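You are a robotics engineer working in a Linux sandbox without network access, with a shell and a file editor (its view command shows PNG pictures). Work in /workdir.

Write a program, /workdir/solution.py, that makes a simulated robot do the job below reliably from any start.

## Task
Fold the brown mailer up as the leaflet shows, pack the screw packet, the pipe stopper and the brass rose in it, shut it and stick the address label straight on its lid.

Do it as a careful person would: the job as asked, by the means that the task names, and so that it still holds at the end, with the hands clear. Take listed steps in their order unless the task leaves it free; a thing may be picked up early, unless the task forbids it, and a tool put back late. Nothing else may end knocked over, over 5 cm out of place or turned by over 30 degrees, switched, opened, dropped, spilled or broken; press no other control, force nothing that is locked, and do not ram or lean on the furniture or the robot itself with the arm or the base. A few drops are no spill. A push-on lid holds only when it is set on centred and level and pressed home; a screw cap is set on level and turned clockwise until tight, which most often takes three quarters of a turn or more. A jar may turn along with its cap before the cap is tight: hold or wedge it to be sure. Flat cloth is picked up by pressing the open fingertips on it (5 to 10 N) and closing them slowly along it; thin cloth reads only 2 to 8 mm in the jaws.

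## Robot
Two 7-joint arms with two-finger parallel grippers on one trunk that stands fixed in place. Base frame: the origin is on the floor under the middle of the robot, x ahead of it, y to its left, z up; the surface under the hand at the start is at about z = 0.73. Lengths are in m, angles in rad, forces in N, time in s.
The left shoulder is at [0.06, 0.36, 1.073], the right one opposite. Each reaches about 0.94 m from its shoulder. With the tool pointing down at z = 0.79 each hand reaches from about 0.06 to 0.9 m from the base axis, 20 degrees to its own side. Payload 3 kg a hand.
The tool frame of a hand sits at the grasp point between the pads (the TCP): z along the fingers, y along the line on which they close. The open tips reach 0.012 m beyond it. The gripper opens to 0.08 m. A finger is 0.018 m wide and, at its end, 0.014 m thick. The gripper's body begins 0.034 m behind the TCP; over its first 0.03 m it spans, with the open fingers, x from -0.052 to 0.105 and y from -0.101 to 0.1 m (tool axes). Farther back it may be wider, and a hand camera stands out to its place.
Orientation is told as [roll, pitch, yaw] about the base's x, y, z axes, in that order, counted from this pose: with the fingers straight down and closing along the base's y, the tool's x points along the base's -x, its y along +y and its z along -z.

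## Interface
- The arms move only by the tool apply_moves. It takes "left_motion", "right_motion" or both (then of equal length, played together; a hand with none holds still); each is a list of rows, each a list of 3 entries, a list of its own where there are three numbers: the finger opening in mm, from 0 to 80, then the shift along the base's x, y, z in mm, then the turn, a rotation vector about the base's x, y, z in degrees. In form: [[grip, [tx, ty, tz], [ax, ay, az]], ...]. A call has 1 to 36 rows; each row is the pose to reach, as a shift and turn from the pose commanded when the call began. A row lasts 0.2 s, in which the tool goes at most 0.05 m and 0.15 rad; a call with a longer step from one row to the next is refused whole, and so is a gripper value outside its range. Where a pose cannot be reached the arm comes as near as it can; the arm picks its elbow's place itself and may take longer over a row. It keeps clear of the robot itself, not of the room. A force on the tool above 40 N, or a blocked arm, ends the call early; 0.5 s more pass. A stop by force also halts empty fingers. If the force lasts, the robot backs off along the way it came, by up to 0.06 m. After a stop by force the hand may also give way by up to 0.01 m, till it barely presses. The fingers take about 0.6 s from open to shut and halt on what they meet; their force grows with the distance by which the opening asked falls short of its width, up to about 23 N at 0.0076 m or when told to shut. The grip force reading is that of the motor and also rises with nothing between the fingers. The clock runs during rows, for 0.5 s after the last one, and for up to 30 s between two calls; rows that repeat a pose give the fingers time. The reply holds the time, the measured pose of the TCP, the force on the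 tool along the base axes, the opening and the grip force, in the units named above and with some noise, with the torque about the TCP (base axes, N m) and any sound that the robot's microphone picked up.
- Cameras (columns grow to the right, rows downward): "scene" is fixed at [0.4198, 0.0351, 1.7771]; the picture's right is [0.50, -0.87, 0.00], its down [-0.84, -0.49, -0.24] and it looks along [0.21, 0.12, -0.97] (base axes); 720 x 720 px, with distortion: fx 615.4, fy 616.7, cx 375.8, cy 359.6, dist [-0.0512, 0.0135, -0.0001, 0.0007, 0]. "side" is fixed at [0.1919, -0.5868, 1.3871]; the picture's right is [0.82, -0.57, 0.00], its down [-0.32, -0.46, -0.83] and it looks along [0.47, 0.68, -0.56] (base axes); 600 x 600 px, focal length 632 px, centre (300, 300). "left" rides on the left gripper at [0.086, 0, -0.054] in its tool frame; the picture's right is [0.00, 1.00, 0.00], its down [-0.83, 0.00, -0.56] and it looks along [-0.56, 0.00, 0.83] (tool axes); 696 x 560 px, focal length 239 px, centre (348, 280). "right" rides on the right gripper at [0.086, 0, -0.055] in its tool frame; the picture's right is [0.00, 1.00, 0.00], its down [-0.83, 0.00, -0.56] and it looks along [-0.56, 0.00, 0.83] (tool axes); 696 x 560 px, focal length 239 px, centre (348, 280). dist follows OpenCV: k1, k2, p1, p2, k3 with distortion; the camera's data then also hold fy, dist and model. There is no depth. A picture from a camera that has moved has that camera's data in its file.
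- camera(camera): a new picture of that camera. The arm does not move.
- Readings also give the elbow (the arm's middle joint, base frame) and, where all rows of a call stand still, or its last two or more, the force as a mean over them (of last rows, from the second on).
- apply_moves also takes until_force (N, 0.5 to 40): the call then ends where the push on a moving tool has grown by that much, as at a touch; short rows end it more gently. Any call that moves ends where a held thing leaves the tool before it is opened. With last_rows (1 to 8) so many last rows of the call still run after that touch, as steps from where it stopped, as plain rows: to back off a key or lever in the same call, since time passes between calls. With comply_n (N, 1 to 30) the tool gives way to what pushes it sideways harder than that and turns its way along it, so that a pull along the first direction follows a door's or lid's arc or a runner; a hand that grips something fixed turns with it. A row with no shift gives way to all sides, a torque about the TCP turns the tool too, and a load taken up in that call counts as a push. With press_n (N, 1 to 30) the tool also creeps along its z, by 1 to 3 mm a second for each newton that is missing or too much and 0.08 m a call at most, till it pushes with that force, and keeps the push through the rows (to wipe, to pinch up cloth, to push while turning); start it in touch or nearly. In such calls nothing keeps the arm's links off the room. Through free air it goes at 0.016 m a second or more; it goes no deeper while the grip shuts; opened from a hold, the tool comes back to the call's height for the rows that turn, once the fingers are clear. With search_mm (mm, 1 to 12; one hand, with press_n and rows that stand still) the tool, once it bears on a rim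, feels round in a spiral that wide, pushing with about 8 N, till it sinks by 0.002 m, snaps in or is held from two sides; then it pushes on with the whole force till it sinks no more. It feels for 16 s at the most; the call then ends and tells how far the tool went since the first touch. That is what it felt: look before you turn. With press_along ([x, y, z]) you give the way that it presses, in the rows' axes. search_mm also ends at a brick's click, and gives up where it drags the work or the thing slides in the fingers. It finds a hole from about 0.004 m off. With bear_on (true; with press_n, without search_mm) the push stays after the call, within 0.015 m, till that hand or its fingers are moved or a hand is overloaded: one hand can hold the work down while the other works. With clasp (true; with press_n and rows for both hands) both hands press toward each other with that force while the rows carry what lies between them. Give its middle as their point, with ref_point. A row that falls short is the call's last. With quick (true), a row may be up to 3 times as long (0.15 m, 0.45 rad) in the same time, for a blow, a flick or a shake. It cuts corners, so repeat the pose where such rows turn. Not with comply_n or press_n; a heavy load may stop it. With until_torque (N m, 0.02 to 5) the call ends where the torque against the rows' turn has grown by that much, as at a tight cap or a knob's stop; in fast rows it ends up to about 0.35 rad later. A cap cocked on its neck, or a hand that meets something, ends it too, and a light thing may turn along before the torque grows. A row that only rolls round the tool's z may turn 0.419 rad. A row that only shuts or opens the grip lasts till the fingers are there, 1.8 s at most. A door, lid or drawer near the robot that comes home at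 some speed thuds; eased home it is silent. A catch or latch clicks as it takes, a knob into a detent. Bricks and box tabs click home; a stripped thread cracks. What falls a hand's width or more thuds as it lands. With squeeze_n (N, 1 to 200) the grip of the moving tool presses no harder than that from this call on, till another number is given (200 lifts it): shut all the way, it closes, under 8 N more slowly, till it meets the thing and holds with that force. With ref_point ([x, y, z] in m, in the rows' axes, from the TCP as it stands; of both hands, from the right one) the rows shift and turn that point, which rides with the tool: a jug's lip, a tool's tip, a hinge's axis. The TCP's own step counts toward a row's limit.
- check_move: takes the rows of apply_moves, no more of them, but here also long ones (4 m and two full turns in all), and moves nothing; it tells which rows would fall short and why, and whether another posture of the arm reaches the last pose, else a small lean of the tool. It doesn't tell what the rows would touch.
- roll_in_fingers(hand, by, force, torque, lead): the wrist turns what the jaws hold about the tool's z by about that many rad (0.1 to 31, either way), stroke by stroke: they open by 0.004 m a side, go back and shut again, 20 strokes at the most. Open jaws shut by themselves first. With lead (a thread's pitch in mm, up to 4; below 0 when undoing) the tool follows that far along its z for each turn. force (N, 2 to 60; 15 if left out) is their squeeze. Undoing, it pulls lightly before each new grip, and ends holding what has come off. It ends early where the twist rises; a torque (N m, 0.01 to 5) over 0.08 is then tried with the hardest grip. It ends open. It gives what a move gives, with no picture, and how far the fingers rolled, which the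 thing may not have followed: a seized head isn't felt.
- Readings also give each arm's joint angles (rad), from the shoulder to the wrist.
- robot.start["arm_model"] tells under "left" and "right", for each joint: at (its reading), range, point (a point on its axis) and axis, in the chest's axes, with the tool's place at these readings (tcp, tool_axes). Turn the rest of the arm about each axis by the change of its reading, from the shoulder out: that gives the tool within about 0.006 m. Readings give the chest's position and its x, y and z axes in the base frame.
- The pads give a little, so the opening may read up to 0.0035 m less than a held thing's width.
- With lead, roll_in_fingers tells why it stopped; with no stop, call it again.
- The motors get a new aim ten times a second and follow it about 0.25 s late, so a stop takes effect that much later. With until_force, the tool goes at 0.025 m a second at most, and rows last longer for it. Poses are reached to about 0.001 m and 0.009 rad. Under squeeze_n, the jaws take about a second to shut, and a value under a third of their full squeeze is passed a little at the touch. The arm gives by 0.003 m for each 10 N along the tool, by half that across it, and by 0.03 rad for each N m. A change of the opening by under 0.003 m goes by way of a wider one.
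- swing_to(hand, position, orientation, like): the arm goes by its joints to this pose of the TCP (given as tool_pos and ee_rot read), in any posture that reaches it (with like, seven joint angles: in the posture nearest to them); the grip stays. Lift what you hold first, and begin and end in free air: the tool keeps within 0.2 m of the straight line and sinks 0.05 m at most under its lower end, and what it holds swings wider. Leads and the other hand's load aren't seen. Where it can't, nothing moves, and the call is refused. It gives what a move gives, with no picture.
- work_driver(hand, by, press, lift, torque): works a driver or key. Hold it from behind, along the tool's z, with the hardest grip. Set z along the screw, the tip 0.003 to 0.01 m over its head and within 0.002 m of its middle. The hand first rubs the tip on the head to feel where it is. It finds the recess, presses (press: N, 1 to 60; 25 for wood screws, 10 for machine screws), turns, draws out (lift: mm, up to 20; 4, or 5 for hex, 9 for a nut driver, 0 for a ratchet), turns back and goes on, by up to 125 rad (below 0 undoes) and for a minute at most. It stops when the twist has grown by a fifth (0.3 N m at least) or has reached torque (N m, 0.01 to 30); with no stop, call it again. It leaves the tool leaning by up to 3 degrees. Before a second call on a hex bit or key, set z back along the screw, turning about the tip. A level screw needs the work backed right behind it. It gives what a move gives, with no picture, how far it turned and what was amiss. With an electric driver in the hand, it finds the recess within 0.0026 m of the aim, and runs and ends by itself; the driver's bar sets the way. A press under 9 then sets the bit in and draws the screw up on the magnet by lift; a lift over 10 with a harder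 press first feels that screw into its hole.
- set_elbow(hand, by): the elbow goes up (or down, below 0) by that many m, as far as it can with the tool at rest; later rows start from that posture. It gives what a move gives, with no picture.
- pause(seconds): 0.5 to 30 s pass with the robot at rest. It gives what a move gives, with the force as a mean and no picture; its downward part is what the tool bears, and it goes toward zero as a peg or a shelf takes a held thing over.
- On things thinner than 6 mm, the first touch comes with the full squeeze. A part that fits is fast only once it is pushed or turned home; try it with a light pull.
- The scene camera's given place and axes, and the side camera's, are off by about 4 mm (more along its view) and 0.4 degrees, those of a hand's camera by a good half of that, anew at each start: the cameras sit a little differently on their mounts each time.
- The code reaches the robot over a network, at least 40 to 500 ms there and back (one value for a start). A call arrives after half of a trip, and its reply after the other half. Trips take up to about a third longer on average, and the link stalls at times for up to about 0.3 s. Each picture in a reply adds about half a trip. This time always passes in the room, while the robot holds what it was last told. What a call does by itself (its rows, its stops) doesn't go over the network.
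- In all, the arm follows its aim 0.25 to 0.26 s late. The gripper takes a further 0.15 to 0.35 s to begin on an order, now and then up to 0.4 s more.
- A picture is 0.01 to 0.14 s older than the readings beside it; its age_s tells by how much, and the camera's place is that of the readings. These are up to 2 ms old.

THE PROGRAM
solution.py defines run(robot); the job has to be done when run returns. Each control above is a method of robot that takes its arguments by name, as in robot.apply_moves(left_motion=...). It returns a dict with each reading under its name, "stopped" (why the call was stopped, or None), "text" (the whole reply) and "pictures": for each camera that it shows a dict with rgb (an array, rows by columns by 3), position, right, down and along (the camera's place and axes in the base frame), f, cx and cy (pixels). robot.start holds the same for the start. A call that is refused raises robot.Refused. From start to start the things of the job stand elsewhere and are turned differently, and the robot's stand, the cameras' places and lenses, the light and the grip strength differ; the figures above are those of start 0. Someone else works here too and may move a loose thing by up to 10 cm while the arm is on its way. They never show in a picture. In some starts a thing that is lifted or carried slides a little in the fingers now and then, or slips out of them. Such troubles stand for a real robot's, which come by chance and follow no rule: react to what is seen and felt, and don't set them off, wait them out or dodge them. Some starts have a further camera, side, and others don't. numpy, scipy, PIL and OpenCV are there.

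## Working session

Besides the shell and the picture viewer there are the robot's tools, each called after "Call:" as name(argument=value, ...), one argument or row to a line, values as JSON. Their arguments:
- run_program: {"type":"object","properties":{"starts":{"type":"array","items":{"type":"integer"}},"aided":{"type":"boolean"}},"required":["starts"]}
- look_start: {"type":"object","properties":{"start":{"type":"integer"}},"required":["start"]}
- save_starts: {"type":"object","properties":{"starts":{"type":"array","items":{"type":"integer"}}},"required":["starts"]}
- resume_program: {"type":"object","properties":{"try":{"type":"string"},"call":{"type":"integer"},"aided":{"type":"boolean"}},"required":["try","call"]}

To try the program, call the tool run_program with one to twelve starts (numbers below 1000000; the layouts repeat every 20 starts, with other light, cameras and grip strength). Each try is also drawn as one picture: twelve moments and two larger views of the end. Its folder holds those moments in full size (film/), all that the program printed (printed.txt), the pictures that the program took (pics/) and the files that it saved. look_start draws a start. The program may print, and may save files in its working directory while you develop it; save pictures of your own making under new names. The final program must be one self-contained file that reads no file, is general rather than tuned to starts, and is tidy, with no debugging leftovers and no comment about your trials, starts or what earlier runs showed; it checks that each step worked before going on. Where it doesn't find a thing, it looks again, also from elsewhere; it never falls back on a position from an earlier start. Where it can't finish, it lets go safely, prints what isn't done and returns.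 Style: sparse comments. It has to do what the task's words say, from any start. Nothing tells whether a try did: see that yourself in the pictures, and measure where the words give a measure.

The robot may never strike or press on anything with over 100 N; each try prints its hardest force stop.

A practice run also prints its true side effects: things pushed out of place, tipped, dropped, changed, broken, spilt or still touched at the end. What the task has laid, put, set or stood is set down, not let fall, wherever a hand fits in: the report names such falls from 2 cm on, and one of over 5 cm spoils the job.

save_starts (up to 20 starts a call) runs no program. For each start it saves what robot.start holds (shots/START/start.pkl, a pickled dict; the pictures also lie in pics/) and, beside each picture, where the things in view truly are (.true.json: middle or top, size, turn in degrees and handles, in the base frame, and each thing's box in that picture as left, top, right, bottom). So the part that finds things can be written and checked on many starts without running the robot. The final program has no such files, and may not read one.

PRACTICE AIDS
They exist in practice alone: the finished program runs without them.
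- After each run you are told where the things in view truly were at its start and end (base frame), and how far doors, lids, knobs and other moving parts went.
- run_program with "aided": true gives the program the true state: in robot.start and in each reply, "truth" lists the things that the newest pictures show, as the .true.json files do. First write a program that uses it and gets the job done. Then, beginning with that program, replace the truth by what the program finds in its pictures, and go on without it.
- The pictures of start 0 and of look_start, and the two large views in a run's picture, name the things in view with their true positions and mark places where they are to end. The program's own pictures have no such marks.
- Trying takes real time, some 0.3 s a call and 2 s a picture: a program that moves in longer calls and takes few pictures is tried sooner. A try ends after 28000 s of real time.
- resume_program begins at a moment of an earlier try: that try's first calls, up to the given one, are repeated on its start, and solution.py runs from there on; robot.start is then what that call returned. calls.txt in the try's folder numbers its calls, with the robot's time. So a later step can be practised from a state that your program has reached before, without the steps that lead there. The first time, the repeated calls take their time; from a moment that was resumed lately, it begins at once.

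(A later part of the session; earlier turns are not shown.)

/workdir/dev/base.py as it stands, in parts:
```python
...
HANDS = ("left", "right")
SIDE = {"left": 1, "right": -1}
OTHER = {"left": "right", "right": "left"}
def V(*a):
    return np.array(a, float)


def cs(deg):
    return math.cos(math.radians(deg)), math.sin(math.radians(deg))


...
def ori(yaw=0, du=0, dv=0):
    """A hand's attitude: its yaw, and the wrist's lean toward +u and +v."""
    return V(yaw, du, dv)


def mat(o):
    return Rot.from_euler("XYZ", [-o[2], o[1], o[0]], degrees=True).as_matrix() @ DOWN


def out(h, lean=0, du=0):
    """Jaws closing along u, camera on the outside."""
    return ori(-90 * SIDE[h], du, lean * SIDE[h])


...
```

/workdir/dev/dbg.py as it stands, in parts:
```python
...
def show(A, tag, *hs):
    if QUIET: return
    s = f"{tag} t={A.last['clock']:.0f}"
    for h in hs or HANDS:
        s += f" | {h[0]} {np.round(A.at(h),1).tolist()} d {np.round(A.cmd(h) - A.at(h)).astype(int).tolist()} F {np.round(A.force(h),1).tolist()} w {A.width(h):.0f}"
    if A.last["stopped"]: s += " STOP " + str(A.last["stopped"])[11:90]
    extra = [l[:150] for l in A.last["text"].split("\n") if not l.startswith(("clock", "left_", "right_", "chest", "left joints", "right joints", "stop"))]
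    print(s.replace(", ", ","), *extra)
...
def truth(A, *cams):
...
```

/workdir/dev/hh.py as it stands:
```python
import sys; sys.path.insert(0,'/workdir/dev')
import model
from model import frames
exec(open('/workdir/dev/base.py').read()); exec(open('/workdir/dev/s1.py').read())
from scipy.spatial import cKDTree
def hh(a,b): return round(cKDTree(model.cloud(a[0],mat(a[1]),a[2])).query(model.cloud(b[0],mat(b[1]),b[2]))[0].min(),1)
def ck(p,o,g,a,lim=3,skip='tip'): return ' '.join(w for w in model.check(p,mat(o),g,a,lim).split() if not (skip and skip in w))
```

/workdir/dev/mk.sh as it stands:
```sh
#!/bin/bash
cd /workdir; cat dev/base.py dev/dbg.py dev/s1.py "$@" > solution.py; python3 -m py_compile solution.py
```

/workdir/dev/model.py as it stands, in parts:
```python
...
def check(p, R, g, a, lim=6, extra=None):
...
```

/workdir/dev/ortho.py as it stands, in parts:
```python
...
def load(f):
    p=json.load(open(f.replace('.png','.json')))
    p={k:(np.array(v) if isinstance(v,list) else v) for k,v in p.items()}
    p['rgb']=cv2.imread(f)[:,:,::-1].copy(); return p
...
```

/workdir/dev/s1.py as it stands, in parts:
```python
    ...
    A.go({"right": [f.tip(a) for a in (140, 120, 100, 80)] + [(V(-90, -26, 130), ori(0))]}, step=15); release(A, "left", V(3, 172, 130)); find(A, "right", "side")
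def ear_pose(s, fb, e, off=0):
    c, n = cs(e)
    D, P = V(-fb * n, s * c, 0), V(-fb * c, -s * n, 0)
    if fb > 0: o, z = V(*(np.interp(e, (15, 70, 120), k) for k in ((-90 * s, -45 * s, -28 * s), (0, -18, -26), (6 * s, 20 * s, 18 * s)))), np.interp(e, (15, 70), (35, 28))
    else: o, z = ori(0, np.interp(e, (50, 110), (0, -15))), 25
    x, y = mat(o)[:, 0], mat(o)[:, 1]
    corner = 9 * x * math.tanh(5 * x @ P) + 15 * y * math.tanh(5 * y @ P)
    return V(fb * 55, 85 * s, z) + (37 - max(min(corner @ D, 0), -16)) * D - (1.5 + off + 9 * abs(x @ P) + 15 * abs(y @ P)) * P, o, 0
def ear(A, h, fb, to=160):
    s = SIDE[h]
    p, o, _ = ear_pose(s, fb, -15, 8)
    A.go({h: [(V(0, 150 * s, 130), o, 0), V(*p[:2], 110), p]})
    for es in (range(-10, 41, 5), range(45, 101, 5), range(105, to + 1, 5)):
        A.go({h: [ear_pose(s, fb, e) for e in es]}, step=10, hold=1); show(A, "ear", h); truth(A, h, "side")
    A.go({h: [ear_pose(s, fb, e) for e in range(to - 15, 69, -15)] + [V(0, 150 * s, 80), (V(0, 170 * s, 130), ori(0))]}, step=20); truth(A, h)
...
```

Call:
run_program(
  starts=[8],
  aided=true,
)

```text
start 8: the program ran to its end; ended at 294 s after 145 calls; force stops 1, the hardest at 42 N; side effects: parcel right roll is still touched; parcel right inner is still touched; parcel left front ear is still touched; picture: runs/046_start8/film.png
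truly, at the start (base frame, m): brown mailer middle [0.438, -0.04, 0.743], turned -90.0 degrees; screw packet middle [0.523, 0.224, 0.75], turned -109.0 degrees; brown mailer inside top [0.442, -0.04, 0.745], turned -90.0 degrees; pipe stopper middle [0.415, 0.3, 0.75], turned -7.0 degrees; brass rose middle [0.649, 0.3, 0.75], turned -109.0 degrees; address label middle [0.493, -0.34, 0.817], turned -90.0 degrees; brown mailer left inner wall middle [0.438, 0.143, 0.743], turned to -0.0 degrees (shut 90.0, open 0.0); brown mailer right lid wing middle [0.599, -0.138, 0.743], turned to 0.0 degrees (shut 90.0, open 0.0); brown mailer left wall top middle [0.438, 0.111, 0.743], turned to -0.0 degrees (shut 90.0, open 0.0); brown mailer right back ear middle [0.518, -0.147, 0.743], turned to 0.0 degrees (shut 90.0, open 0.0); label feeder middle [0.554, -0.34, 0.779], turned -90.0 degrees; brown mailer left outer wall middle [0.438, 0.078, 0.743], turned to 0.0 degrees (shut 90.0, open 0.0); brown mailer lid middle [0.598, -0.04, 0.743], turned to -0.0 degrees (shut 90.0, open 0.0); brown mailer tuck flap middle [0.674, -0.04, 0.743], turned to -0.0 degrees (shut 90.0, open 0.0); brown mailer left back ear middle [0.518, 0.068, 0.743], turned to 0.0 degrees (shut 90.0, open 0.0); brown mailer back wall middle [0.519, -0.04, 0.743], turned to -0.0 degrees (shut 90.0, open 0.0)
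truly, at the end (base frame, m): brown mailer middle [0.467, -0.061, 0.743], turned -98.0 degrees; screw packet middle [0.523, 0.224, 0.75], turned -109.0 degrees; brown mailer inside top [0.471, -0.062, 0.745], turned -98.0 degrees; brass rose middle [0.649, 0.3, 0.75], turned -109.0 degrees; address label middle [0.494, -0.34, 0.817], turned -90.0 degrees; brown mailer right wall top middle [0.446, -0.211, 0.743], turned to -0.0 degrees (shut 90.0, open 0.0); brown mailer left front ear middle [0.438, 0.049, 0.772], turned to 22.8 degrees (shut 90.0, open 0.0); brown mailer right outer wall middle [0.451, -0.178, 0.743], turned to -0.0 degrees (shut 90.0, open 0.0); brown mailer right inner wall middle [0.442, -0.243, 0.743], turned to 0.1 degrees (shut 90.0, open 0.0); brown mailer left outer wall middle [0.483, 0.055, 0.744], turned to 0.0 degrees (shut 90.0, open 0.0); brown mailer right front ear middle [0.398, -0.16, 0.771], turned to -4.9 degrees (shut 90.0, open 0.0); brown mailer left wall top middle [0.488, 0.088, 0.744], turned to -0.2 degrees (shut 90.0, open 0.0); brown mailer right back ear middle [0.509, -0.176, 0.771], turned to -4.7 degrees (shut 90.0, open 0.0); brown mailer left inner wall middle [0.492, 0.12, 0.744], turned to 1.0 degrees (shut 90.0, open 0.0); brown mailer left back ear middle [0.538, 0.037, 0.771], turned to -4.7 degrees (shut 90.0, open 0.0); brown mailer right lid wing middle [0.499, -0.145, 0.854], turned to 85.3 degrees (shut 90.0, open 0.0)
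truly, parts that move: brown mailer left inner wall turns from 90 (shut) to 0 (open) degrees: -0 at the start, -0 to 1 on the way, 1 at the end; brown mailer right lid wing turns from 90 (shut) to 0 (open) degrees: 0 at the start, 0 to 160.3 on the way, 85.3 at the end; brown mailer left wall top turns from 90 (shut) to 0 (open) degrees: -0 at the start, -0.7 to 0.9 on the way, -0.2 at the end; brown mailer right back ear turns from 90 (shut) to 0 (open) degrees: 0 at the start, -17.8 to 0.1 on the way, -4.7 at the end; brown mailer left outer wall turns from 90 (shut) to 0 (open) degrees: 0 at the start, -1.6 to 0.5 on the way, 0 at the end; brown mailer lid turns from 90 (shut) to 0 (open) degrees: -0 at the start, -0 to 7.7 on the way, 1.5 at the end; brown mailer tuck flap turns from 90 (shut) to 0 (open) degrees: -0 at the start, -0 to 171.2 on the way, 49.6 at the end; brown mailer left back ear turns from 90 (shut) to 0 (open) degrees: 0 at the start, -17.8 to 0.5 on the way, -4.7 at the end
   T: box [438,-40,1] y0 t0
pry 0.4 0.9 r-1.4 0.9 F-0
pry 0.9 1.3 r0.1 1.3 F0
pry 0.3 1.2 r0.4 1.2 F8
pry 0.9 0.7 r-1.9 0.7 F6
pry 1.3 0.9 r-1.4 0.9 F5
{'fw': 38, 'l': 0, 'tf': 91, 'rlw': 86, 'llw': 86}
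pinch t=210 | r [210.1,-26.7,16.6] d [0,1,-1] F [0.7,-0.8,2.4] w 2
up t=216 | l [4.5,172.0,5.1] d [-1,0,-9] F [-3.6,0.5,27.3] w 70 | r [17.6,-26.6,172.8] d [1,1,-1] F [0.4,-1.3,1.4] w 3
   T: bw=95 l=8 tf=8 box [-2,1,2] y-1 t0
   T: bw=44 l=1 tf=46 box [0,1,1] y-1 t0
125 t=231 | r [-7.4,-25.8,95.4] d [-1,0,1] F [0.4,0.0,1.1] w 0
   T: bw=122 l=6 tf=49 box [0,1,1] y-1 t0
130 t=235 | r [31.5,-27.5,33.2] d [1,2,-2] F [1.7,0.3,3.4] w 0
   T: bw=130 l=1 box [0,1,1] y-1 t0
140 t=238 | l [5.3,172.4,4.9] d [-2,0,-9] F [-1.5,-0.0,27.3] w 70 | r [28.2,-27.5,28.3] d [-2,1,-2] F [2.9,0.6,5.5] w 0
   T: bw=138 lbe=-4 rbe=-4 box [0,1,1] y-1 t0
147 t=241 | l [5.3,172.4,4.9] d [-2,0,-9] F [-1.6,-0.3,26.3] w 70 | r [25.9,-27.3,25.9] d [-3,1,-4] F [2.3,-3.8,11.8] w 0
   T: bw=142 lbe=-10 rbe=-10 box [0,1,1] y-1 t0
152 t=243 | l [5.3,172.4,4.9] d [-2,0,-9] F [-0.9,0.5,26.2] w 70 | r [24.3,-27.4,24.1] d [-3,1,-5] F [2.7,-1.7,15.4] w 0
   T: bw=145 lbe=-18 rbe=-18 box [0,1,1] y-1 t0
   T: bw=84 lbe=-5 box [0,1,2] y-1 t0
f140 t=259 | r [-26.2,-25.1,31.5] d [0,-1,-2] F [-1.9,-1.1,4.3] w 0
   T: fw=136 box [2,0,1] y0 t0
f147 t=261 | r [-23.1,-25.0,28.6] d [1,-1,-3] F [-5.2,-3.5,9.9] w 0
   T: fw=141 lfe=-8 rfe=-8 box [3,0,1] y0 t0
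f153 t=264 | r [-20.7,-25.0,25.9] d [1,-1,-5] F [-6.4,-2.4,11.0] w 0
   T: fw=145 lfe=-18 rfe=-18 box [3,0,1] y0 t0
   T: fw=82 lfe=-5 rfe=-5 box [2,0,2] y0 t0
hold t=282 | r [-0.4,-161.8,4.5] d [1,0,-8] F [-4.5,-0.1,28.2] w 70
ear t=288 | l [-41.9,130.5,24.6] d [1,-1,0] F [-0.9,3.7,2.1] w 0
   T: lfe=25 low=-2 rbe=-5 box [1,0,2] y-1 t0
{'fw': 82, 'l': 1, 'tf': 49, 'rlw': 86, 'llw': 86, 'bw': 84, 'lbe': -5, 'rbe': -5, 'lfe': 25, 'rfe': -5, 'low': -2}
TROUBLE stopped in row 13 (left hand): the force on the tool passed its limit at 42 N (the readings are from after the stop); the commanded pose is now the measured one
ABORT t=292 | l [-13.3,109.6,28.1] d [0,0,0] F [-0.9,0.2,1.0] w 5 | r [3.4,-168.2,5.0] d [0,1,-1] F [0.3,-2.3,3.8] w 70 STOP row 13 (left hand): the force on the tool passed its limit at 42 N (the reading
   T: lfe=23 low=0 box [22,-23,1] y-8 t0
```

```bash
cd /workdir; ls runs/046_start8/pics | tail -12; f=$(ls runs/046_start8/pics/*.png | tail -4); python3 - <<'E'
import glob,cv2,numpy as np
fs=sorted(glob.glob('/workdir/runs/046_start8/pics/*.png'))[-4:]
a=cv2.imread(fs[0]); b=cv2.imread(fs[2])
print(fs,a.shape,b.shape)
cv2.imwrite('/workdir/dev/a.png',np.hstack([cv2.resize(a[100:480,150:550],(640,608)),cv2.resize(b[250:450,130:340],(638,608),interpolation=cv2.INTER_CUBIC)]))
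E
```

```text
161_right.json
161_right.png
162_side.json
162_side.png
171_left.json
171_left.png
172_side.json
172_side.png
174_side.json
174_side.png
175_scene.json
175_scene.png
['/workdir/runs/046_start8/pics/171_left.png', '/workdir/runs/046_start8/pics/172_side.png', '/workdir/runs/046_start8/pics/174_side.png', '/workdir/runs/046_start8/pics/175_scene.png'] (560, 696, 3) (600, 600, 3)
```

View /workdir/dev/a.png

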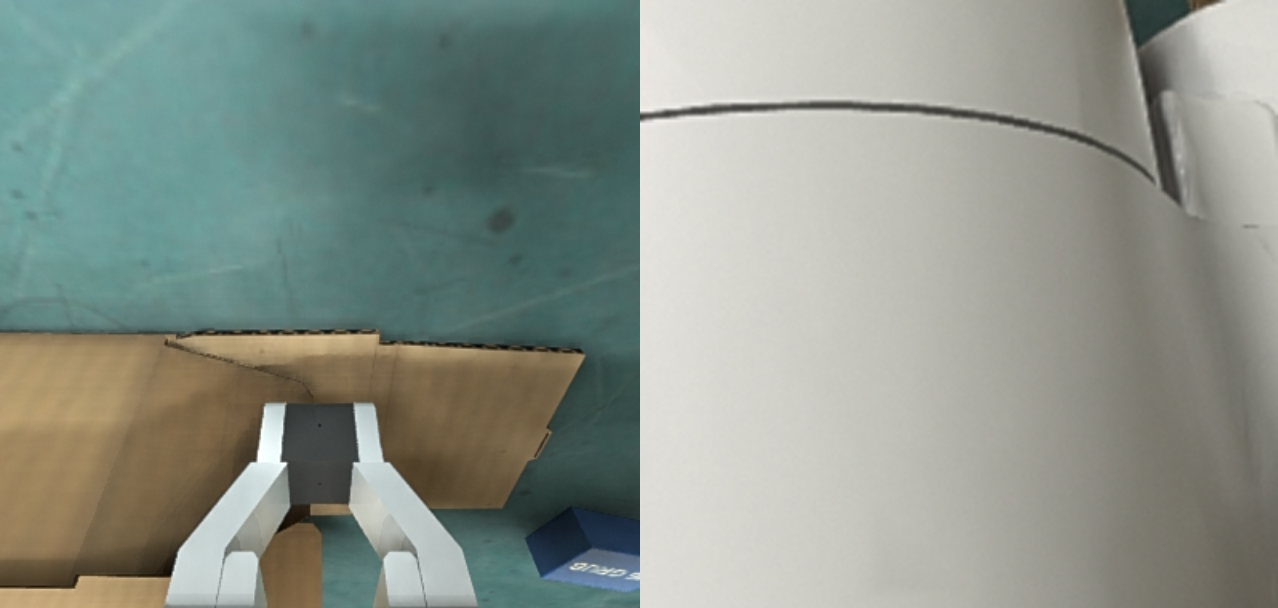

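```bash
cd /workdir
python3 - <<'E'
s=open('dev/s1.py').read()
a,b=s.index('def ear_pose('),s.index('def ear(A')
s=s[:a]+'''EAR_WAY = {-1: ((0, 45, 75, 110), (-45, -45, -30, 0), (-18, -14, -12, -15), (0, 10, 6, 0), (10, 11, 26, 26)),
           1: ((0, 45, 80, 120), (-135, -125, -70, -28), (18, 12, -12, -26), (4, 14, 20, 18), (10, 12, 28, 29))}
def ear_pose(s, fb, e, off=0):
    c, n = cs(e)
    D, P = V(-fb * n, s * c, 0), V(-fb * c, -s * n, 0)
    yaw, du, dv, z = (np.interp(e, EAR_WAY[fb][0], k) for k in EAR_WAY[fb][1:])
    o = ori(yaw * s, du, dv * s)
    x, y = mat(o)[:, 0], mat(o)[:, 1]
    corner = 9 * x * math.tanh(5 * x @ P) + 14 * y * math.tanh(5 * y @ P)
    return V(fb * 53, 85 * s, z) + (37 - corner @ D) * D - (1.5 + off + 9 * abs(x @ P) + 14 * abs(y @ P)) * P, o, 0
'''+s[b:]
s=s.replace("V(*p[:2], 110), p]})","V(*p[:2], 120) + V(0, 30 * s, 0), p + V(0, 15 * s, 40), p]})").replace("[(V(0, 150 * s, 130), o, 0), V(*p","[(V(0, 170 * s, 130), o, 0), V(*p")
s=s.replace("show(A, \"ear\", h); truth(A, h, \"side\")","show(A, \"ear\", h); truth(A, h, \"scene\", OTHER[h])")
open('dev/s1.py','w').write(s)
E
dev/mk.sh; cat > /tmp/c.py <<'E'
exec(open('/workdir/dev/hh.py').read())
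B=dict(front=82,back=82,wingL=85,wingR=88,tuck=50,fearL=85)
for fb,n,w in((1,'bearL','back'),(-1,'fearL','front')):
  for e in (-15,0,20,45,55,65,80,100,120,160): P=ear_pose(1,fb,e); print(n,e,P[0].round(),ck(*P,dict(B,**{w:np.interp(e,(-15,0,30,90,160),(82,84,88,82,74)),n:np.clip(e,-5,150)}),skip=None))
E
python3 /tmp/c.py
```

```text
bearL -15 [ 79. 116.  10.] block/wingL:2.8 block/lid:2.9
bearL 0 [ 70. 118.  10.] block/wingL:-0.3 block/lid:-0.2 f-tip/bearL:0.0 f-up/bearL:1.0
bearL 20 [ 58. 118.  11.] block/wingL:-1.1 f-tip/bearL:0.3 block/lid:1.4 f-up/bearL:3.0
bearL 45 [ 40. 115.  12.] block/wingL:-0.7 f-tip/bearL:0.4 f+tip/bearL:1.6
bearL 55 [ 38. 112.  17.] block/wingL:-3.0 f-tip/bearL:0.2 f+tip/bearL:2.5 f-up/bearL:2.7
bearL 65 [ 34. 110.  21.] block/wingL:-3.3 f-tip/bearL:-0.3 f-up/bearL:2.3
bearL 80 [ 27. 106.  28.] block/wingL:-4.6 f-tip/bearL:-0.1 f-up/bearL:2.6
bearL 100 [21. 96. 28.] block/wingL:-7.9 body/front:-1.0 body/fearL:-0.7 f-tip/bearL:0.3
bearL 120 [19. 83. 29.] block/wingL:-8.1 f-tip/bearL:1.4
bearL 160 [29. 49. 29.] cam/fearL:-1.7 cam/front:-1.4 f-tip/bearL:-0.6 f+tip/bearL:-0.3 body/wingL:2.7
fearL -15 [-79. 117.  10.] 
fearL 0 [-70. 118.  10.] f+tip/fearL:0.0 f+up/fearL:0.9
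fearL 20 [-57. 117.  10.] f+tip/fearL:0.2
fearL 45 [-33. 120.  11.] f-tip/fearL:0.4 f+tip/fearL:0.6
fearL 55 [-23. 123.  16.] body/front:-0.3 f-tip/fearL:0.0 body/fearL:2.1 f-up/fearL:2.6 f+tip/fearL:2.8
fearL 65 [-20. 118.  21.] f-tip/fearL:-0.0 f-up/fearL:0.4 body/front:2.4
fearL 80 [-19. 109.  26.] f-up/fearL:-1.3 f-tip/fearL:-0.1
fearL 100 [-13.  94.  26.] f-up/fearL:-5.7 block/wingL:-3.0 f-tip/fearL:-0.4
fearL 120 [-12.  82.  26.] block/wingL:-4.9 f-up/fearL:-3.7 f-tip/fearL:-0.4
fearL 160 [-30.  64.  26.] f-up/fearL:-4.2 f-tip/fearL:-2.7
```

```bash
cd /workdir; sed -i 's/(18, 12, -12, -26), (4, 14, 20, 18), (10, 12, 28, 29)/(18, 12, -12, -28), (10, 20, 26, 20), (11, 13, 28, 31)/; s/(-18, -14, -12, -15), (0, 10, 6, 0), (10, 11, 26, 26)/(-18, -14, -12, -15), (0, 14, 8, 0), (10, 12, 26, 26)/' dev/s1.py; dev/mk.sh; python3 /tmp/c.py | sed 's/ f.-*+*\(tip\|up\)\/.earL:[-0-9.]*//g' | head -10
```

```text
bearL -15 [ 79. 116.  11.] 
bearL 0 [ 70. 118.  11.] block/lid:2.9
bearL 20 [ 58. 117.  12.]
bearL 45 [ 40. 114.  13.]
bearL 55 [ 38. 112.  17.] block/wingL:1.3
bearL 65 [ 34. 110.  22.] block/wingL:2.2
bearL 80 [ 27. 106.  28.] block/wingL:-0.5
bearL 100 [21. 95. 30.] block/wingL:-4.9 body/fearL:-0.0 body/front:0.5
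bearL 120 [19. 83. 31.] block/wingL:-5.8
bearL 160 [29. 49. 31.] cam/front:-1.5 cam/fearL:-1.3
```

Call:
run_program(
  starts=[8],
  aided=true,
)

```text
start 8: the program ran to its end; ended at 396 s after 201 calls; force stops 0; side effects: parcel right back ear is still touched; parcel left inner is still touched; picture: runs/047_start8/film.png
truly, at the start (base frame, m): brown mailer middle [0.438, -0.04, 0.743], turned -90.0 degrees; screw packet middle [0.523, 0.224, 0.75], turned -109.0 degrees; brown mailer inside top [0.442, -0.04, 0.745], turned -90.0 degrees; pipe stopper middle [0.415, 0.3, 0.75], turned -7.0 degrees; brass rose middle [0.649, 0.3, 0.75], turned -109.0 degrees; address label middle [0.493, -0.34, 0.817], turned -90.0 degrees; brown mailer left inner wall middle [0.438, 0.143, 0.743], turned to -0.0 degrees (shut 90.0, open 0.0); brown mailer right lid wing middle [0.599, -0.138, 0.743], turned to 0.0 degrees (shut 90.0, open 0.0); brown mailer left wall top middle [0.438, 0.111, 0.743], turned to -0.0 degrees (shut 90.0, open 0.0); brown mailer right back ear middle [0.518, -0.147, 0.743], turned to 0.0 degrees (shut 90.0, open 0.0); label feeder middle [0.554, -0.34, 0.779], turned -90.0 degrees; brown mailer left outer wall middle [0.438, 0.078, 0.743], turned to 0.0 degrees (shut 90.0, open 0.0); brown mailer lid middle [0.598, -0.04, 0.743], turned to -0.0 degrees (shut 90.0, open 0.0); brown mailer tuck flap middle [0.674, -0.04, 0.743], turned to -0.0 degrees (shut 90.0, open 0.0); brown mailer left back ear middle [0.518, 0.068, 0.743], turned to 0.0 degrees (shut 90.0, open 0.0); brown mailer back wall middle [0.519, -0.04, 0.743], turned to -0.0 degrees (shut 90.0, open 0.0)
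truly, at the end (base frame, m): brown mailer middle [0.447, -0.041, 0.745], turned -90.0 degrees; screw packet middle [0.523, 0.224, 0.75], turned -109.0 degrees; brown mailer inside top [0.451, -0.041, 0.747], turned -90.0 degrees; brass rose middle [0.649, 0.3, 0.75], turned -109.0 degrees; address label middle [0.493, -0.341, 0.817], turned -90.0 degrees; brown mailer left wall top middle [0.448, 0.11, 0.743], turned to -0.8 degrees (shut 90.0, open 0.0); brown mailer left inner wall middle [0.448, 0.142, 0.743], turned to 0.9 degrees (shut 90.0, open 0.0); brown mailer right back ear middle [0.484, -0.12, 0.78], turned to 104.1 degrees (shut 90.0, open 0.0); brown mailer right outer wall middle [0.446, -0.159, 0.748], turned to 0.1 degrees (shut 90.0, open 0.0); brown mailer left outer wall middle [0.447, 0.077, 0.743], turned to 1.1 degrees (shut 90.0, open 0.0); brown mailer right front ear middle [0.405, -0.125, 0.781], turned to 88.1 degrees (shut 90.0, open 0.0); brown mailer right wall top middle [0.446, -0.192, 0.748], turned to -0.8 degrees (shut 90.0, open 0.0); brown mailer left back ear middle [0.485, 0.048, 0.777], turned to 80.1 degrees (shut 90.0, open 0.0); brown mailer right lid wing middle [0.506, -0.118, 0.857], turned to 85.3 degrees (shut 90.0, open 0.0); brown mailer left front ear middle [0.406, 0.047, 0.778], turned to 85.8 degrees (shut 90.0, open 0.0); brown mailer right inner wall middle [0.445, -0.224, 0.749], turned to 0.9 degrees (shut 90.0, open 0.0)
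truly, parts that move: brown mailer left inner wall turns from 90 (shut) to 0 (open) degrees: -0 at the start, -0 to 1.1 on the way, 0.9 at the end; brown mailer right lid wing turns from 90 (shut) to 0 (open) degrees: 0 at the start, 0 to 160 on the way, 85.3 at the end; brown mailer left wall top turns from 90 (shut) to 0 (open) degrees: -0 at the start, -0.9 to 0.3 on the way, -0.8 at the end; brown mailer right back ear turns from 90 (shut) to 0 (open) degrees: 0 at the start, -17 to 104.1 on the way, 104.1 at the end; brown mailer left outer wall turns from 90 (shut) to 0 (open) degrees: 0 at the start, -1.7 to 2.1 on the way, 1.1 at the end; brown mailer lid turns from 90 (shut) to 0 (open) degrees: -0 at the start, -0 to 7.3 on the way, 1.5 at the end; brown mailer tuck flap turns from 90 (shut) to 0 (open) degrees: -0 at the start, -0 to 171 on the way, 49.5 at the end; brown mailer left back ear turns from 90 (shut) to 0 (open) degrees: 0 at the start, -17 to 145.7 on the way, 80.1 at the end
3] d [-2,1,-4] F [3.5,-4.3,9.6] w 0
   T: bw=141 lbe=-10 rbe=-10 box [0,0,1] y-1 t0
152 t=243 | l [4.7,172.6,4.9] d [-2,-1,-10] F [-0.1,-0.1,26.6] w 70 | r [23.9,-26.9,24.4] d [-3,1,-5] F [2.0,-1.9,14.1] w 0
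   T: bw=144 lbe=-17 rbe=-17 box [0,0,1] y-1 t0
   T: bw=84 lbe=-4 box [0,0,2] y-1 t0
f140 t=259 | r [-25.9,-24.5,31.7] d [0,-2,-2] F [-2.4,-1.6,4.1] w 0
   T: fw=136 box [3,0,1] y0 t0
f147 t=261 | r [-23.0,-24.5,29.0] d [1,-2,-4] F [-5.6,-3.5,9.0] w 0
   T: fw=141 lfe=-7 rfe=-7 box [3,0,1] y0 t0
f153 t=264 | r [-20.2,-24.4,26.2] d [1,-2,-5] F [-7.1,-1.1,12.0] w 0
   T: fw=145 lfe=-17 rfe=-17 box [4,0,1] y0 t0
   T: fw=82 lfe=-5 rfe=-5 box [2,0,2] y0 t0
hold t=283 | r [-0.3,-161.7,4.5] d [1,0,-9] F [-5.8,-4.2,28.2] w 70
ear t=291 | l [-39.9,118.1,11.3] d [0,0,1] F [-0.4,1.5,0.3] w 0
   T: lfe=36 rbe=-4 box [3,1,2] y-1 t0
ear t=296 | l [-12.3,94.1,25.5] d [-1,0,1] F [0.8,1.9,0.3] w 0
   T: lfe=121 row=2 box [3,1,4] y0 t2
ear t=301 | l [-29.5,64.6,26.7] d [0,-1,-1] F [1.1,-0.5,0.2] w 0
   T: fw=69 lfe=154 row=-0 box [2,1,1] y0 t0
   T: lfe=86 box [2,1,2] y0 t0
ear t=317 | l [45.6,115.1,13.1] d [-1,-1,0] F [0.8,0.5,-0.6] w 0
   T: lbe=40 box [1,1,2] y0 t0
ear t=323 | l [22.3,94.3,29.0] d [-2,1,0] F [0.2,1.8,0.2] w 0
   T: lbe=100 box [2,1,2] y0 t0
ear t=328 | l [29.7,49.8,30.5] d [-1,-1,0] F [-1.6,3.9,1.4] w 0
   T: bw=68 lbe=146 box [2,1,2] y0 t0
   T: lbe=80 box [2,1,2] y0 t0
   T: box [2,1,2] y0 t0
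hold t=350 | l [0.4,161.7,4.7] d [-1,0,-9] F [1.3,3.7,24.5] w 70
ear t=357 | r [-39.4,-118.3,11.9] d [0,1,0] F [-0.6,-0.7,1.0] w 0
   T: rfe=38 box [1,-1,2] y0 t0
ear t=362 | r [-14.4,-94.8,26.9] d [1,1,-1] F [-0.3,-1.2,0.6] w 0
   T: fw=83 low=2 rfe=120 box [1,-1,5] y0 t2
ear t=367 | r [-28.6,-64.5,26.3] d [-1,1,0] F [0.7,-0.1,0.1] w 0
   T: fw=72 low=-0 rfe=154 box [1,-1,2] y0 t0
   T: rfe=88 box [0,-1,2] y0 t0
ear t=385 | r [45.2,-115.5,12.0] d [-1,1,1] F [1.2,-0.8,-0.7] w 0
   T: rbe=36 box [-1,-2,2] y-1 t0
ear t=392 | r [19.9,-94.9,28.4] d [1,0,1] F [0.4,-1.0,0.8] w 0
   T: rbe=101 box [-1,-2,2] y0 t0
{'fw': 72, 'tf': 49, 'l': 1, 'rlw': 85, 'llw': 86, 'bw': 68, 'low': 0, 'lbe': 80, 'rbe': 101, 'lfe': 86, 'rfe': 88, 'row': 0}
TROUBLE a pose was out of reach
ABORT t=395 | l [-0.2,160.1,4.7] d [0,2,-9] F [0.2,0.8,25.0] w 70 | r [20.1,-92.6,30.0] d [9,44,1] F [-0.5,-1.8,0.9] w 0 right hand out of reach, approached as far as the arm can: row 2 (row 2: joint 6 at its end (1 is at the shoulder); short by 0.003 m and 0.087 rad)
   T: rbe=104 box [0,-2,3] y0 t1
```

```bash
cd /workdir
grep "^pry" runs/047_start8/printed.txt; python3 - <<'E'
import pickle,numpy as np
s=pickle.load(open('shots/8/start.pkl','rb'))
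for h in ('left','right'):
    m=s['arm_model'][h]
    print(h, type(m), list(m.keys()) if isinstance(m,dict) else '')
    for k,v in m.items(): print(' ',k,np.round(v,3).tolist() if not isinstance(v[0],dict) else [ {a:np.round(b,3).tolist() for a,b in j.items()} for j in v])
print([k for k in s if 'chest' in k], s['chest position'] if 'chest position' in s else '')
E
```

```text
pry 1.1 0.7 r-1.6 0.7 F-1
pry 1.5 2.2 r1.2 0.7 F-1
pry 0.7 1.1 r0.5 1.1 F6
pry 0.9 0.7 r-1.3 0.7 F6
pry 1.1 1.0 r-1.4 1.0 F6
left <class 'dict'> ['at', 'range', 'point', 'axis', 'slides', 'tcp', 'tool_axes']
  at [0.086, -0.392, 0.111, 2.577, 0.052, 0.955, 0.16]
  range [[-2.862, 2.862], [-1.728, 1.728], [-2.862, 2.862], [0.105, 3.037], [-2.862, 2.862], [-0.576, 3.124], [-3.648, 2.077]]
  point [[0.06, 0.36, 0.0], [0.06, 0.36, 0.0], [-0.06, 0.37, 0.292], [0.014, 0.355, 0.323], [0.37, 0.293, 0.169], [0.37, 0.293, 0.169], [0.457, 0.279, 0.062]]
  axis [[0.0, 0.0, -1.0], [0.086, 0.996, 0.0], [0.381, -0.033, -0.924], [0.188, 0.981, 0.042], [-0.806, 0.129, 0.578], [0.158, 0.987, 0.0], [0.0, 0.0, 1.0]]Traceback (most recent call last):
  File "<stdin>", line 6, in <module>
    return _wrapfunc(a, 'round', decimals=decimals, out=out)
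    return _wrapit(obj, method, *args, **kwds)
    result = getattr(arr, method)(*args, **kwds)
numpy._core._exceptions._UFuncOutputCastingError: Cannot cast ufunc 'multiply' output from dtype('float64') to dtype('bool') with casting rule 'same_kind'
```

```bash
cd /workdir; cat > dev/ik.py <<'E'
import pickle, numpy as np
from scipy.spatial.transform import Rotation as Rot
M = pickle.load(open('/workdir/shots/8/start.pkl', 'rb'))['arm_model']
CH = np.array([0, 0, 1.073])
def fk(h, q):
    m = M[h]; R, t = np.eye(3), np.zeros(3); A, P = [], []
    for a, p, d in zip(np.array(m['axis']), np.array(m['point']), q - np.array(m['at'])):
        A.append(R @ a); P.append(R @ p + t + CH)
        r = Rot.from_rotvec(a * d).as_matrix(); t = t + R @ (p - r @ p); R = R @ r
    return R @ np.array(m['tcp']) + t + CH, R @ np.array(m['tool_axes']).T, np.array(A), np.array(P)
def ik(h, q, p, R, n=12):
    lo, hi = np.array(M[h]['range']).T
    for _ in range(n):
        p0, R0, A, P = fk(h, q)
        e = np.r_[p - p0, 0.3 * Rot.from_matrix(R @ R0.T).as_rotvec()]
        J = np.r_[np.cross(A, p0 - P).T, 0.3 * A.T]; Ji = J.T @ np.linalg.inv(J @ J.T + 1e-4 * np.eye(6))
        q = np.clip(q + Ji @ e + 0.02 * (np.eye(7) - Ji @ J) @ (((lo + hi) / 2 - q) / (hi - lo) * 3), lo, hi)
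    return q, np.linalg.norm(e)
def follow(h, poses, xy, mat):
    q = np.array(M[h]['at']); out = []
    p0, R0, _, _ = fk(h, q); o0 = np.zeros(3)
    for P in poses:
        R = mat(P[1]); p = (np.array([*xy, 742]) + P[0] - 12 * R[:, 2]) / 1000
        n = int(max(np.linalg.norm(p - p0) / 0.03, np.abs(P[1] - o0).max() / 10)) + 1
        for t in np.arange(1, n + 1) / n: q, e = ik(h, q, p0 + (p - p0) * t, mat(o0 + (P[1] - o0) * t), 6)
        p0, o0 = p, P[1]; out.append((q, e))
    return out
E
cat > /tmp/c.py <<'E'
exec(open('/workdir/dev/hh.py').read()); import ik, json
print(np.round(ik.fk('left',np.array(ik.M['left']['at']))[1],2))
for i in range(20):
    t=[x for x in json.load(open(f'/workdir/shots/{i}/pics/000_scene.true.json'))['things'] if x['name']=='brown mailer']
    print(i,[round(c*1000) for c in t[0]['centre'][:2]] if t else '?',end='; ')
print()
for xy in ((445,-40),(388,-40),(388,-140),(388,60),(538,-90)):
  for h in HANDS:
    r=ik.follow(h,[ear_pose(SIDE[h],1,e) for e in range(0,161,20)],xy,mat)
    print(xy,h,'q5',[round(q[4],1) for q,e in r][3:],'q6',[round(q[5],2) for q,e in r][3:],round(max(e for q,e in r),3))
E
python3 /tmp/c.py | sed 's/np.float64//g; s/[()]//g'
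```

```text
[[-1. -0.  0.]
 [-0.  1.  0.]
 [ 0.  0. -1.]]
0 [585, -14]; 1 [388, -40]; 2 [538, -140]; 3 [435, -121]; 4 [538, -40]; 5 [491, -40]; 6 [488, 60]; 7 [488, -40]; 8 [438, -40]; 9 [538, -40]; 10 [488, 10]; 11 [443, -21]; 12 [486, -77]; 13 [488, 31]; 14 [588, -40]; 15 [388, 10]; 16 [538, -140]; 17 [488, -140]; 18 [488, -40]; 19 [588, -90]; 
445, -40 left q5 [0.5, 0.6, 0.6, 0.6, 0.6, 0.6] q6 [0.12, -0.34, -0.57, -0.58, -0.58, -0.58] 0.055
445, -40 right q5 [0.5, 0.6, 0.6, 0.4, 0.4, 0.4] q6 [0.14, -0.33, -0.58, -0.58, -0.58, -0.58] 0.081
388, -40 left q5 [0.6, 0.6, 0.6, 0.5, 0.5, 0.5] q6 [0.01, -0.51, -0.58, -0.58, -0.58, -0.58] 0.083
388, -40 right q5 [0.7, 0.6, 0.5, 0.4, 0.3, 0.4] q6 [0.03, -0.5, -0.58, -0.58, -0.58, -0.58] 0.122
388, -140 left q5 [0.4, 0.5, 0.7, 0.8, 0.8, 0.9] q6 [0.02, -0.4, -0.55, -0.58, -0.58, -0.55] 0.03
388, -140 right q5 [0.9, 2.0, 2.5, 2.9, 2.9, 2.9] q6 [0.2, 0.15, 0.26, 0.36, 0.35, 0.33] 0.025
388, 60 left q5 [1.0, 0.9, 0.5, 0.4, 0.3, 0.3] q6 [0.11, -0.57, -0.58, -0.58, -0.58, -0.58] 0.131
388, 60 right q5 [0.4, 0.5, 0.5, 0.6, 0.6, 0.6] q6 [-0.01, -0.47, -0.58, -0.58, -0.58, -0.58] 0.07
538, -90 left q5 [0.3, 0.5, 0.6, 0.8, 0.8, 0.8] q6 [0.3, -0.1, -0.29, -0.47, -0.43, -0.38] 0.0
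538, -90 right q5 [0.4, 0.7, 0.7, 0.6, 0.6, 0.6] q6 [0.35, -0.05, -0.35, -0.58, -0.58, -0.57] 0.016
```

```bash
cd /workdir; cat > /tmp/c.py <<'E'
exec(open('/workdir/dev/hh.py').read()); import ik
def swivel(h,q,p,R,dz):
    out=[]
    for sg in (1,-1):
        k=q.copy(); row=[]
        for i in range(40):
            p0,R0,A,P=ik.fk(h,k); J=np.r_[np.cross(A,p0-P).T,A.T]; n=np.linalg.svd(J)[2][-1]
            if i==0: prev=n*sg*np.sign(n[0])
            n=n*np.sign(n@prev); prev=n
            k,e=ik.ik(h,k+0.05*n,p,R,3)
            if i%8==7: row.append((P[3].round(2).tolist()[1:],round(k[4],1),round(k[5],2),round(e,3)))
        out.append(row)
    return out
for xy,h in (((388,-40),'right'),((388,10),'left'),((388,-40),'left')):
    P=ear_pose(SIDE[h],1,130); q,e=ik.follow(h,[(P[0],P[1]*V(1,.5,.5))],xy,mat)[0]
    R=mat(P[1]); p=(V(*xy,742)+P[0]-12*R[:,2])/1000
    print(xy,h,ik.fk(h,q)[3][3].round(2),q.round(2))
    for r in swivel(h,q,p,R,0): print('  ',r)
E
python3 /tmp/c.py | sed 's/np.float64//g; s/[()]//g'
```

```text
388, -40 right [ 0.22 -0.25  1.34] [ 0.61  0.36 -0.01  2.76 -0.02 -0.28  0.15]
   [[-0.21, 1.3], -0.0, -0.58, 0.09, [-0.2, 1.3], -0.0, -0.58, 0.091, [-0.2, 1.3], -0.1, -0.58, 0.091, [-0.2, 1.3], -0.1, -0.58, 0.091, [-0.2, 1.3], -0.1, -0.58, 0.091]
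   [[-0.25, 1.3], 0.2, -0.58, 0.094, [-0.26, 1.3], 0.2, -0.58, 0.098, [-0.27, 1.3], 0.2, -0.58, 0.1, [-0.27, 1.3], 0.3, -0.58, 0.101, [-0.27, 1.3], 0.3, -0.58, 0.101]
388, 10 left [0.21 0.23 1.34] [ 0.78  0.38 -0.14  2.71 -0.15 -0.25  0.34]
   [[0.18, 1.3], -0.0, -0.58, 0.071, [0.18, 1.3], -0.0, -0.58, 0.071, [0.18, 1.3], -0.0, -0.58, 0.071, [0.18, 1.3], -0.0, -0.58, 0.071, [0.18, 1.3], -0.0, -0.58, 0.071]
   [[0.21, 1.3], 0.2, -0.58, 0.074, [0.23, 1.3], 0.3, -0.58, 0.08, [0.24, 1.3], 0.3, -0.58, 0.083, [0.24, 1.3], 0.3, -0.58, 0.085, [0.25, 1.3], 0.3, -0.58, 0.086]
388, -40 left [0.2  0.21 1.33] [ 0.94  0.43 -0.27  2.59 -0.45 -0.18  0.71]
   [[0.13, 1.28], -0.2, -0.58, 0.037, [0.14, 1.29], -0.1, -0.58, 0.035, [0.14, 1.29], -0.1, -0.58, 0.034, [0.15, 1.29], -0.0, -0.58, 0.034, [0.15, 1.29], -0.0, -0.58, 0.034]
   [[0.16, 1.29], 0.1, -0.58, 0.035, [0.18, 1.3], 0.3, -0.58, 0.043, [0.2, 1.29], 0.4, -0.58, 0.052, [0.21, 1.29], 0.4, -0.58, 0.057, [0.21, 1.29], 0.4, -0.58, 0.059]
```

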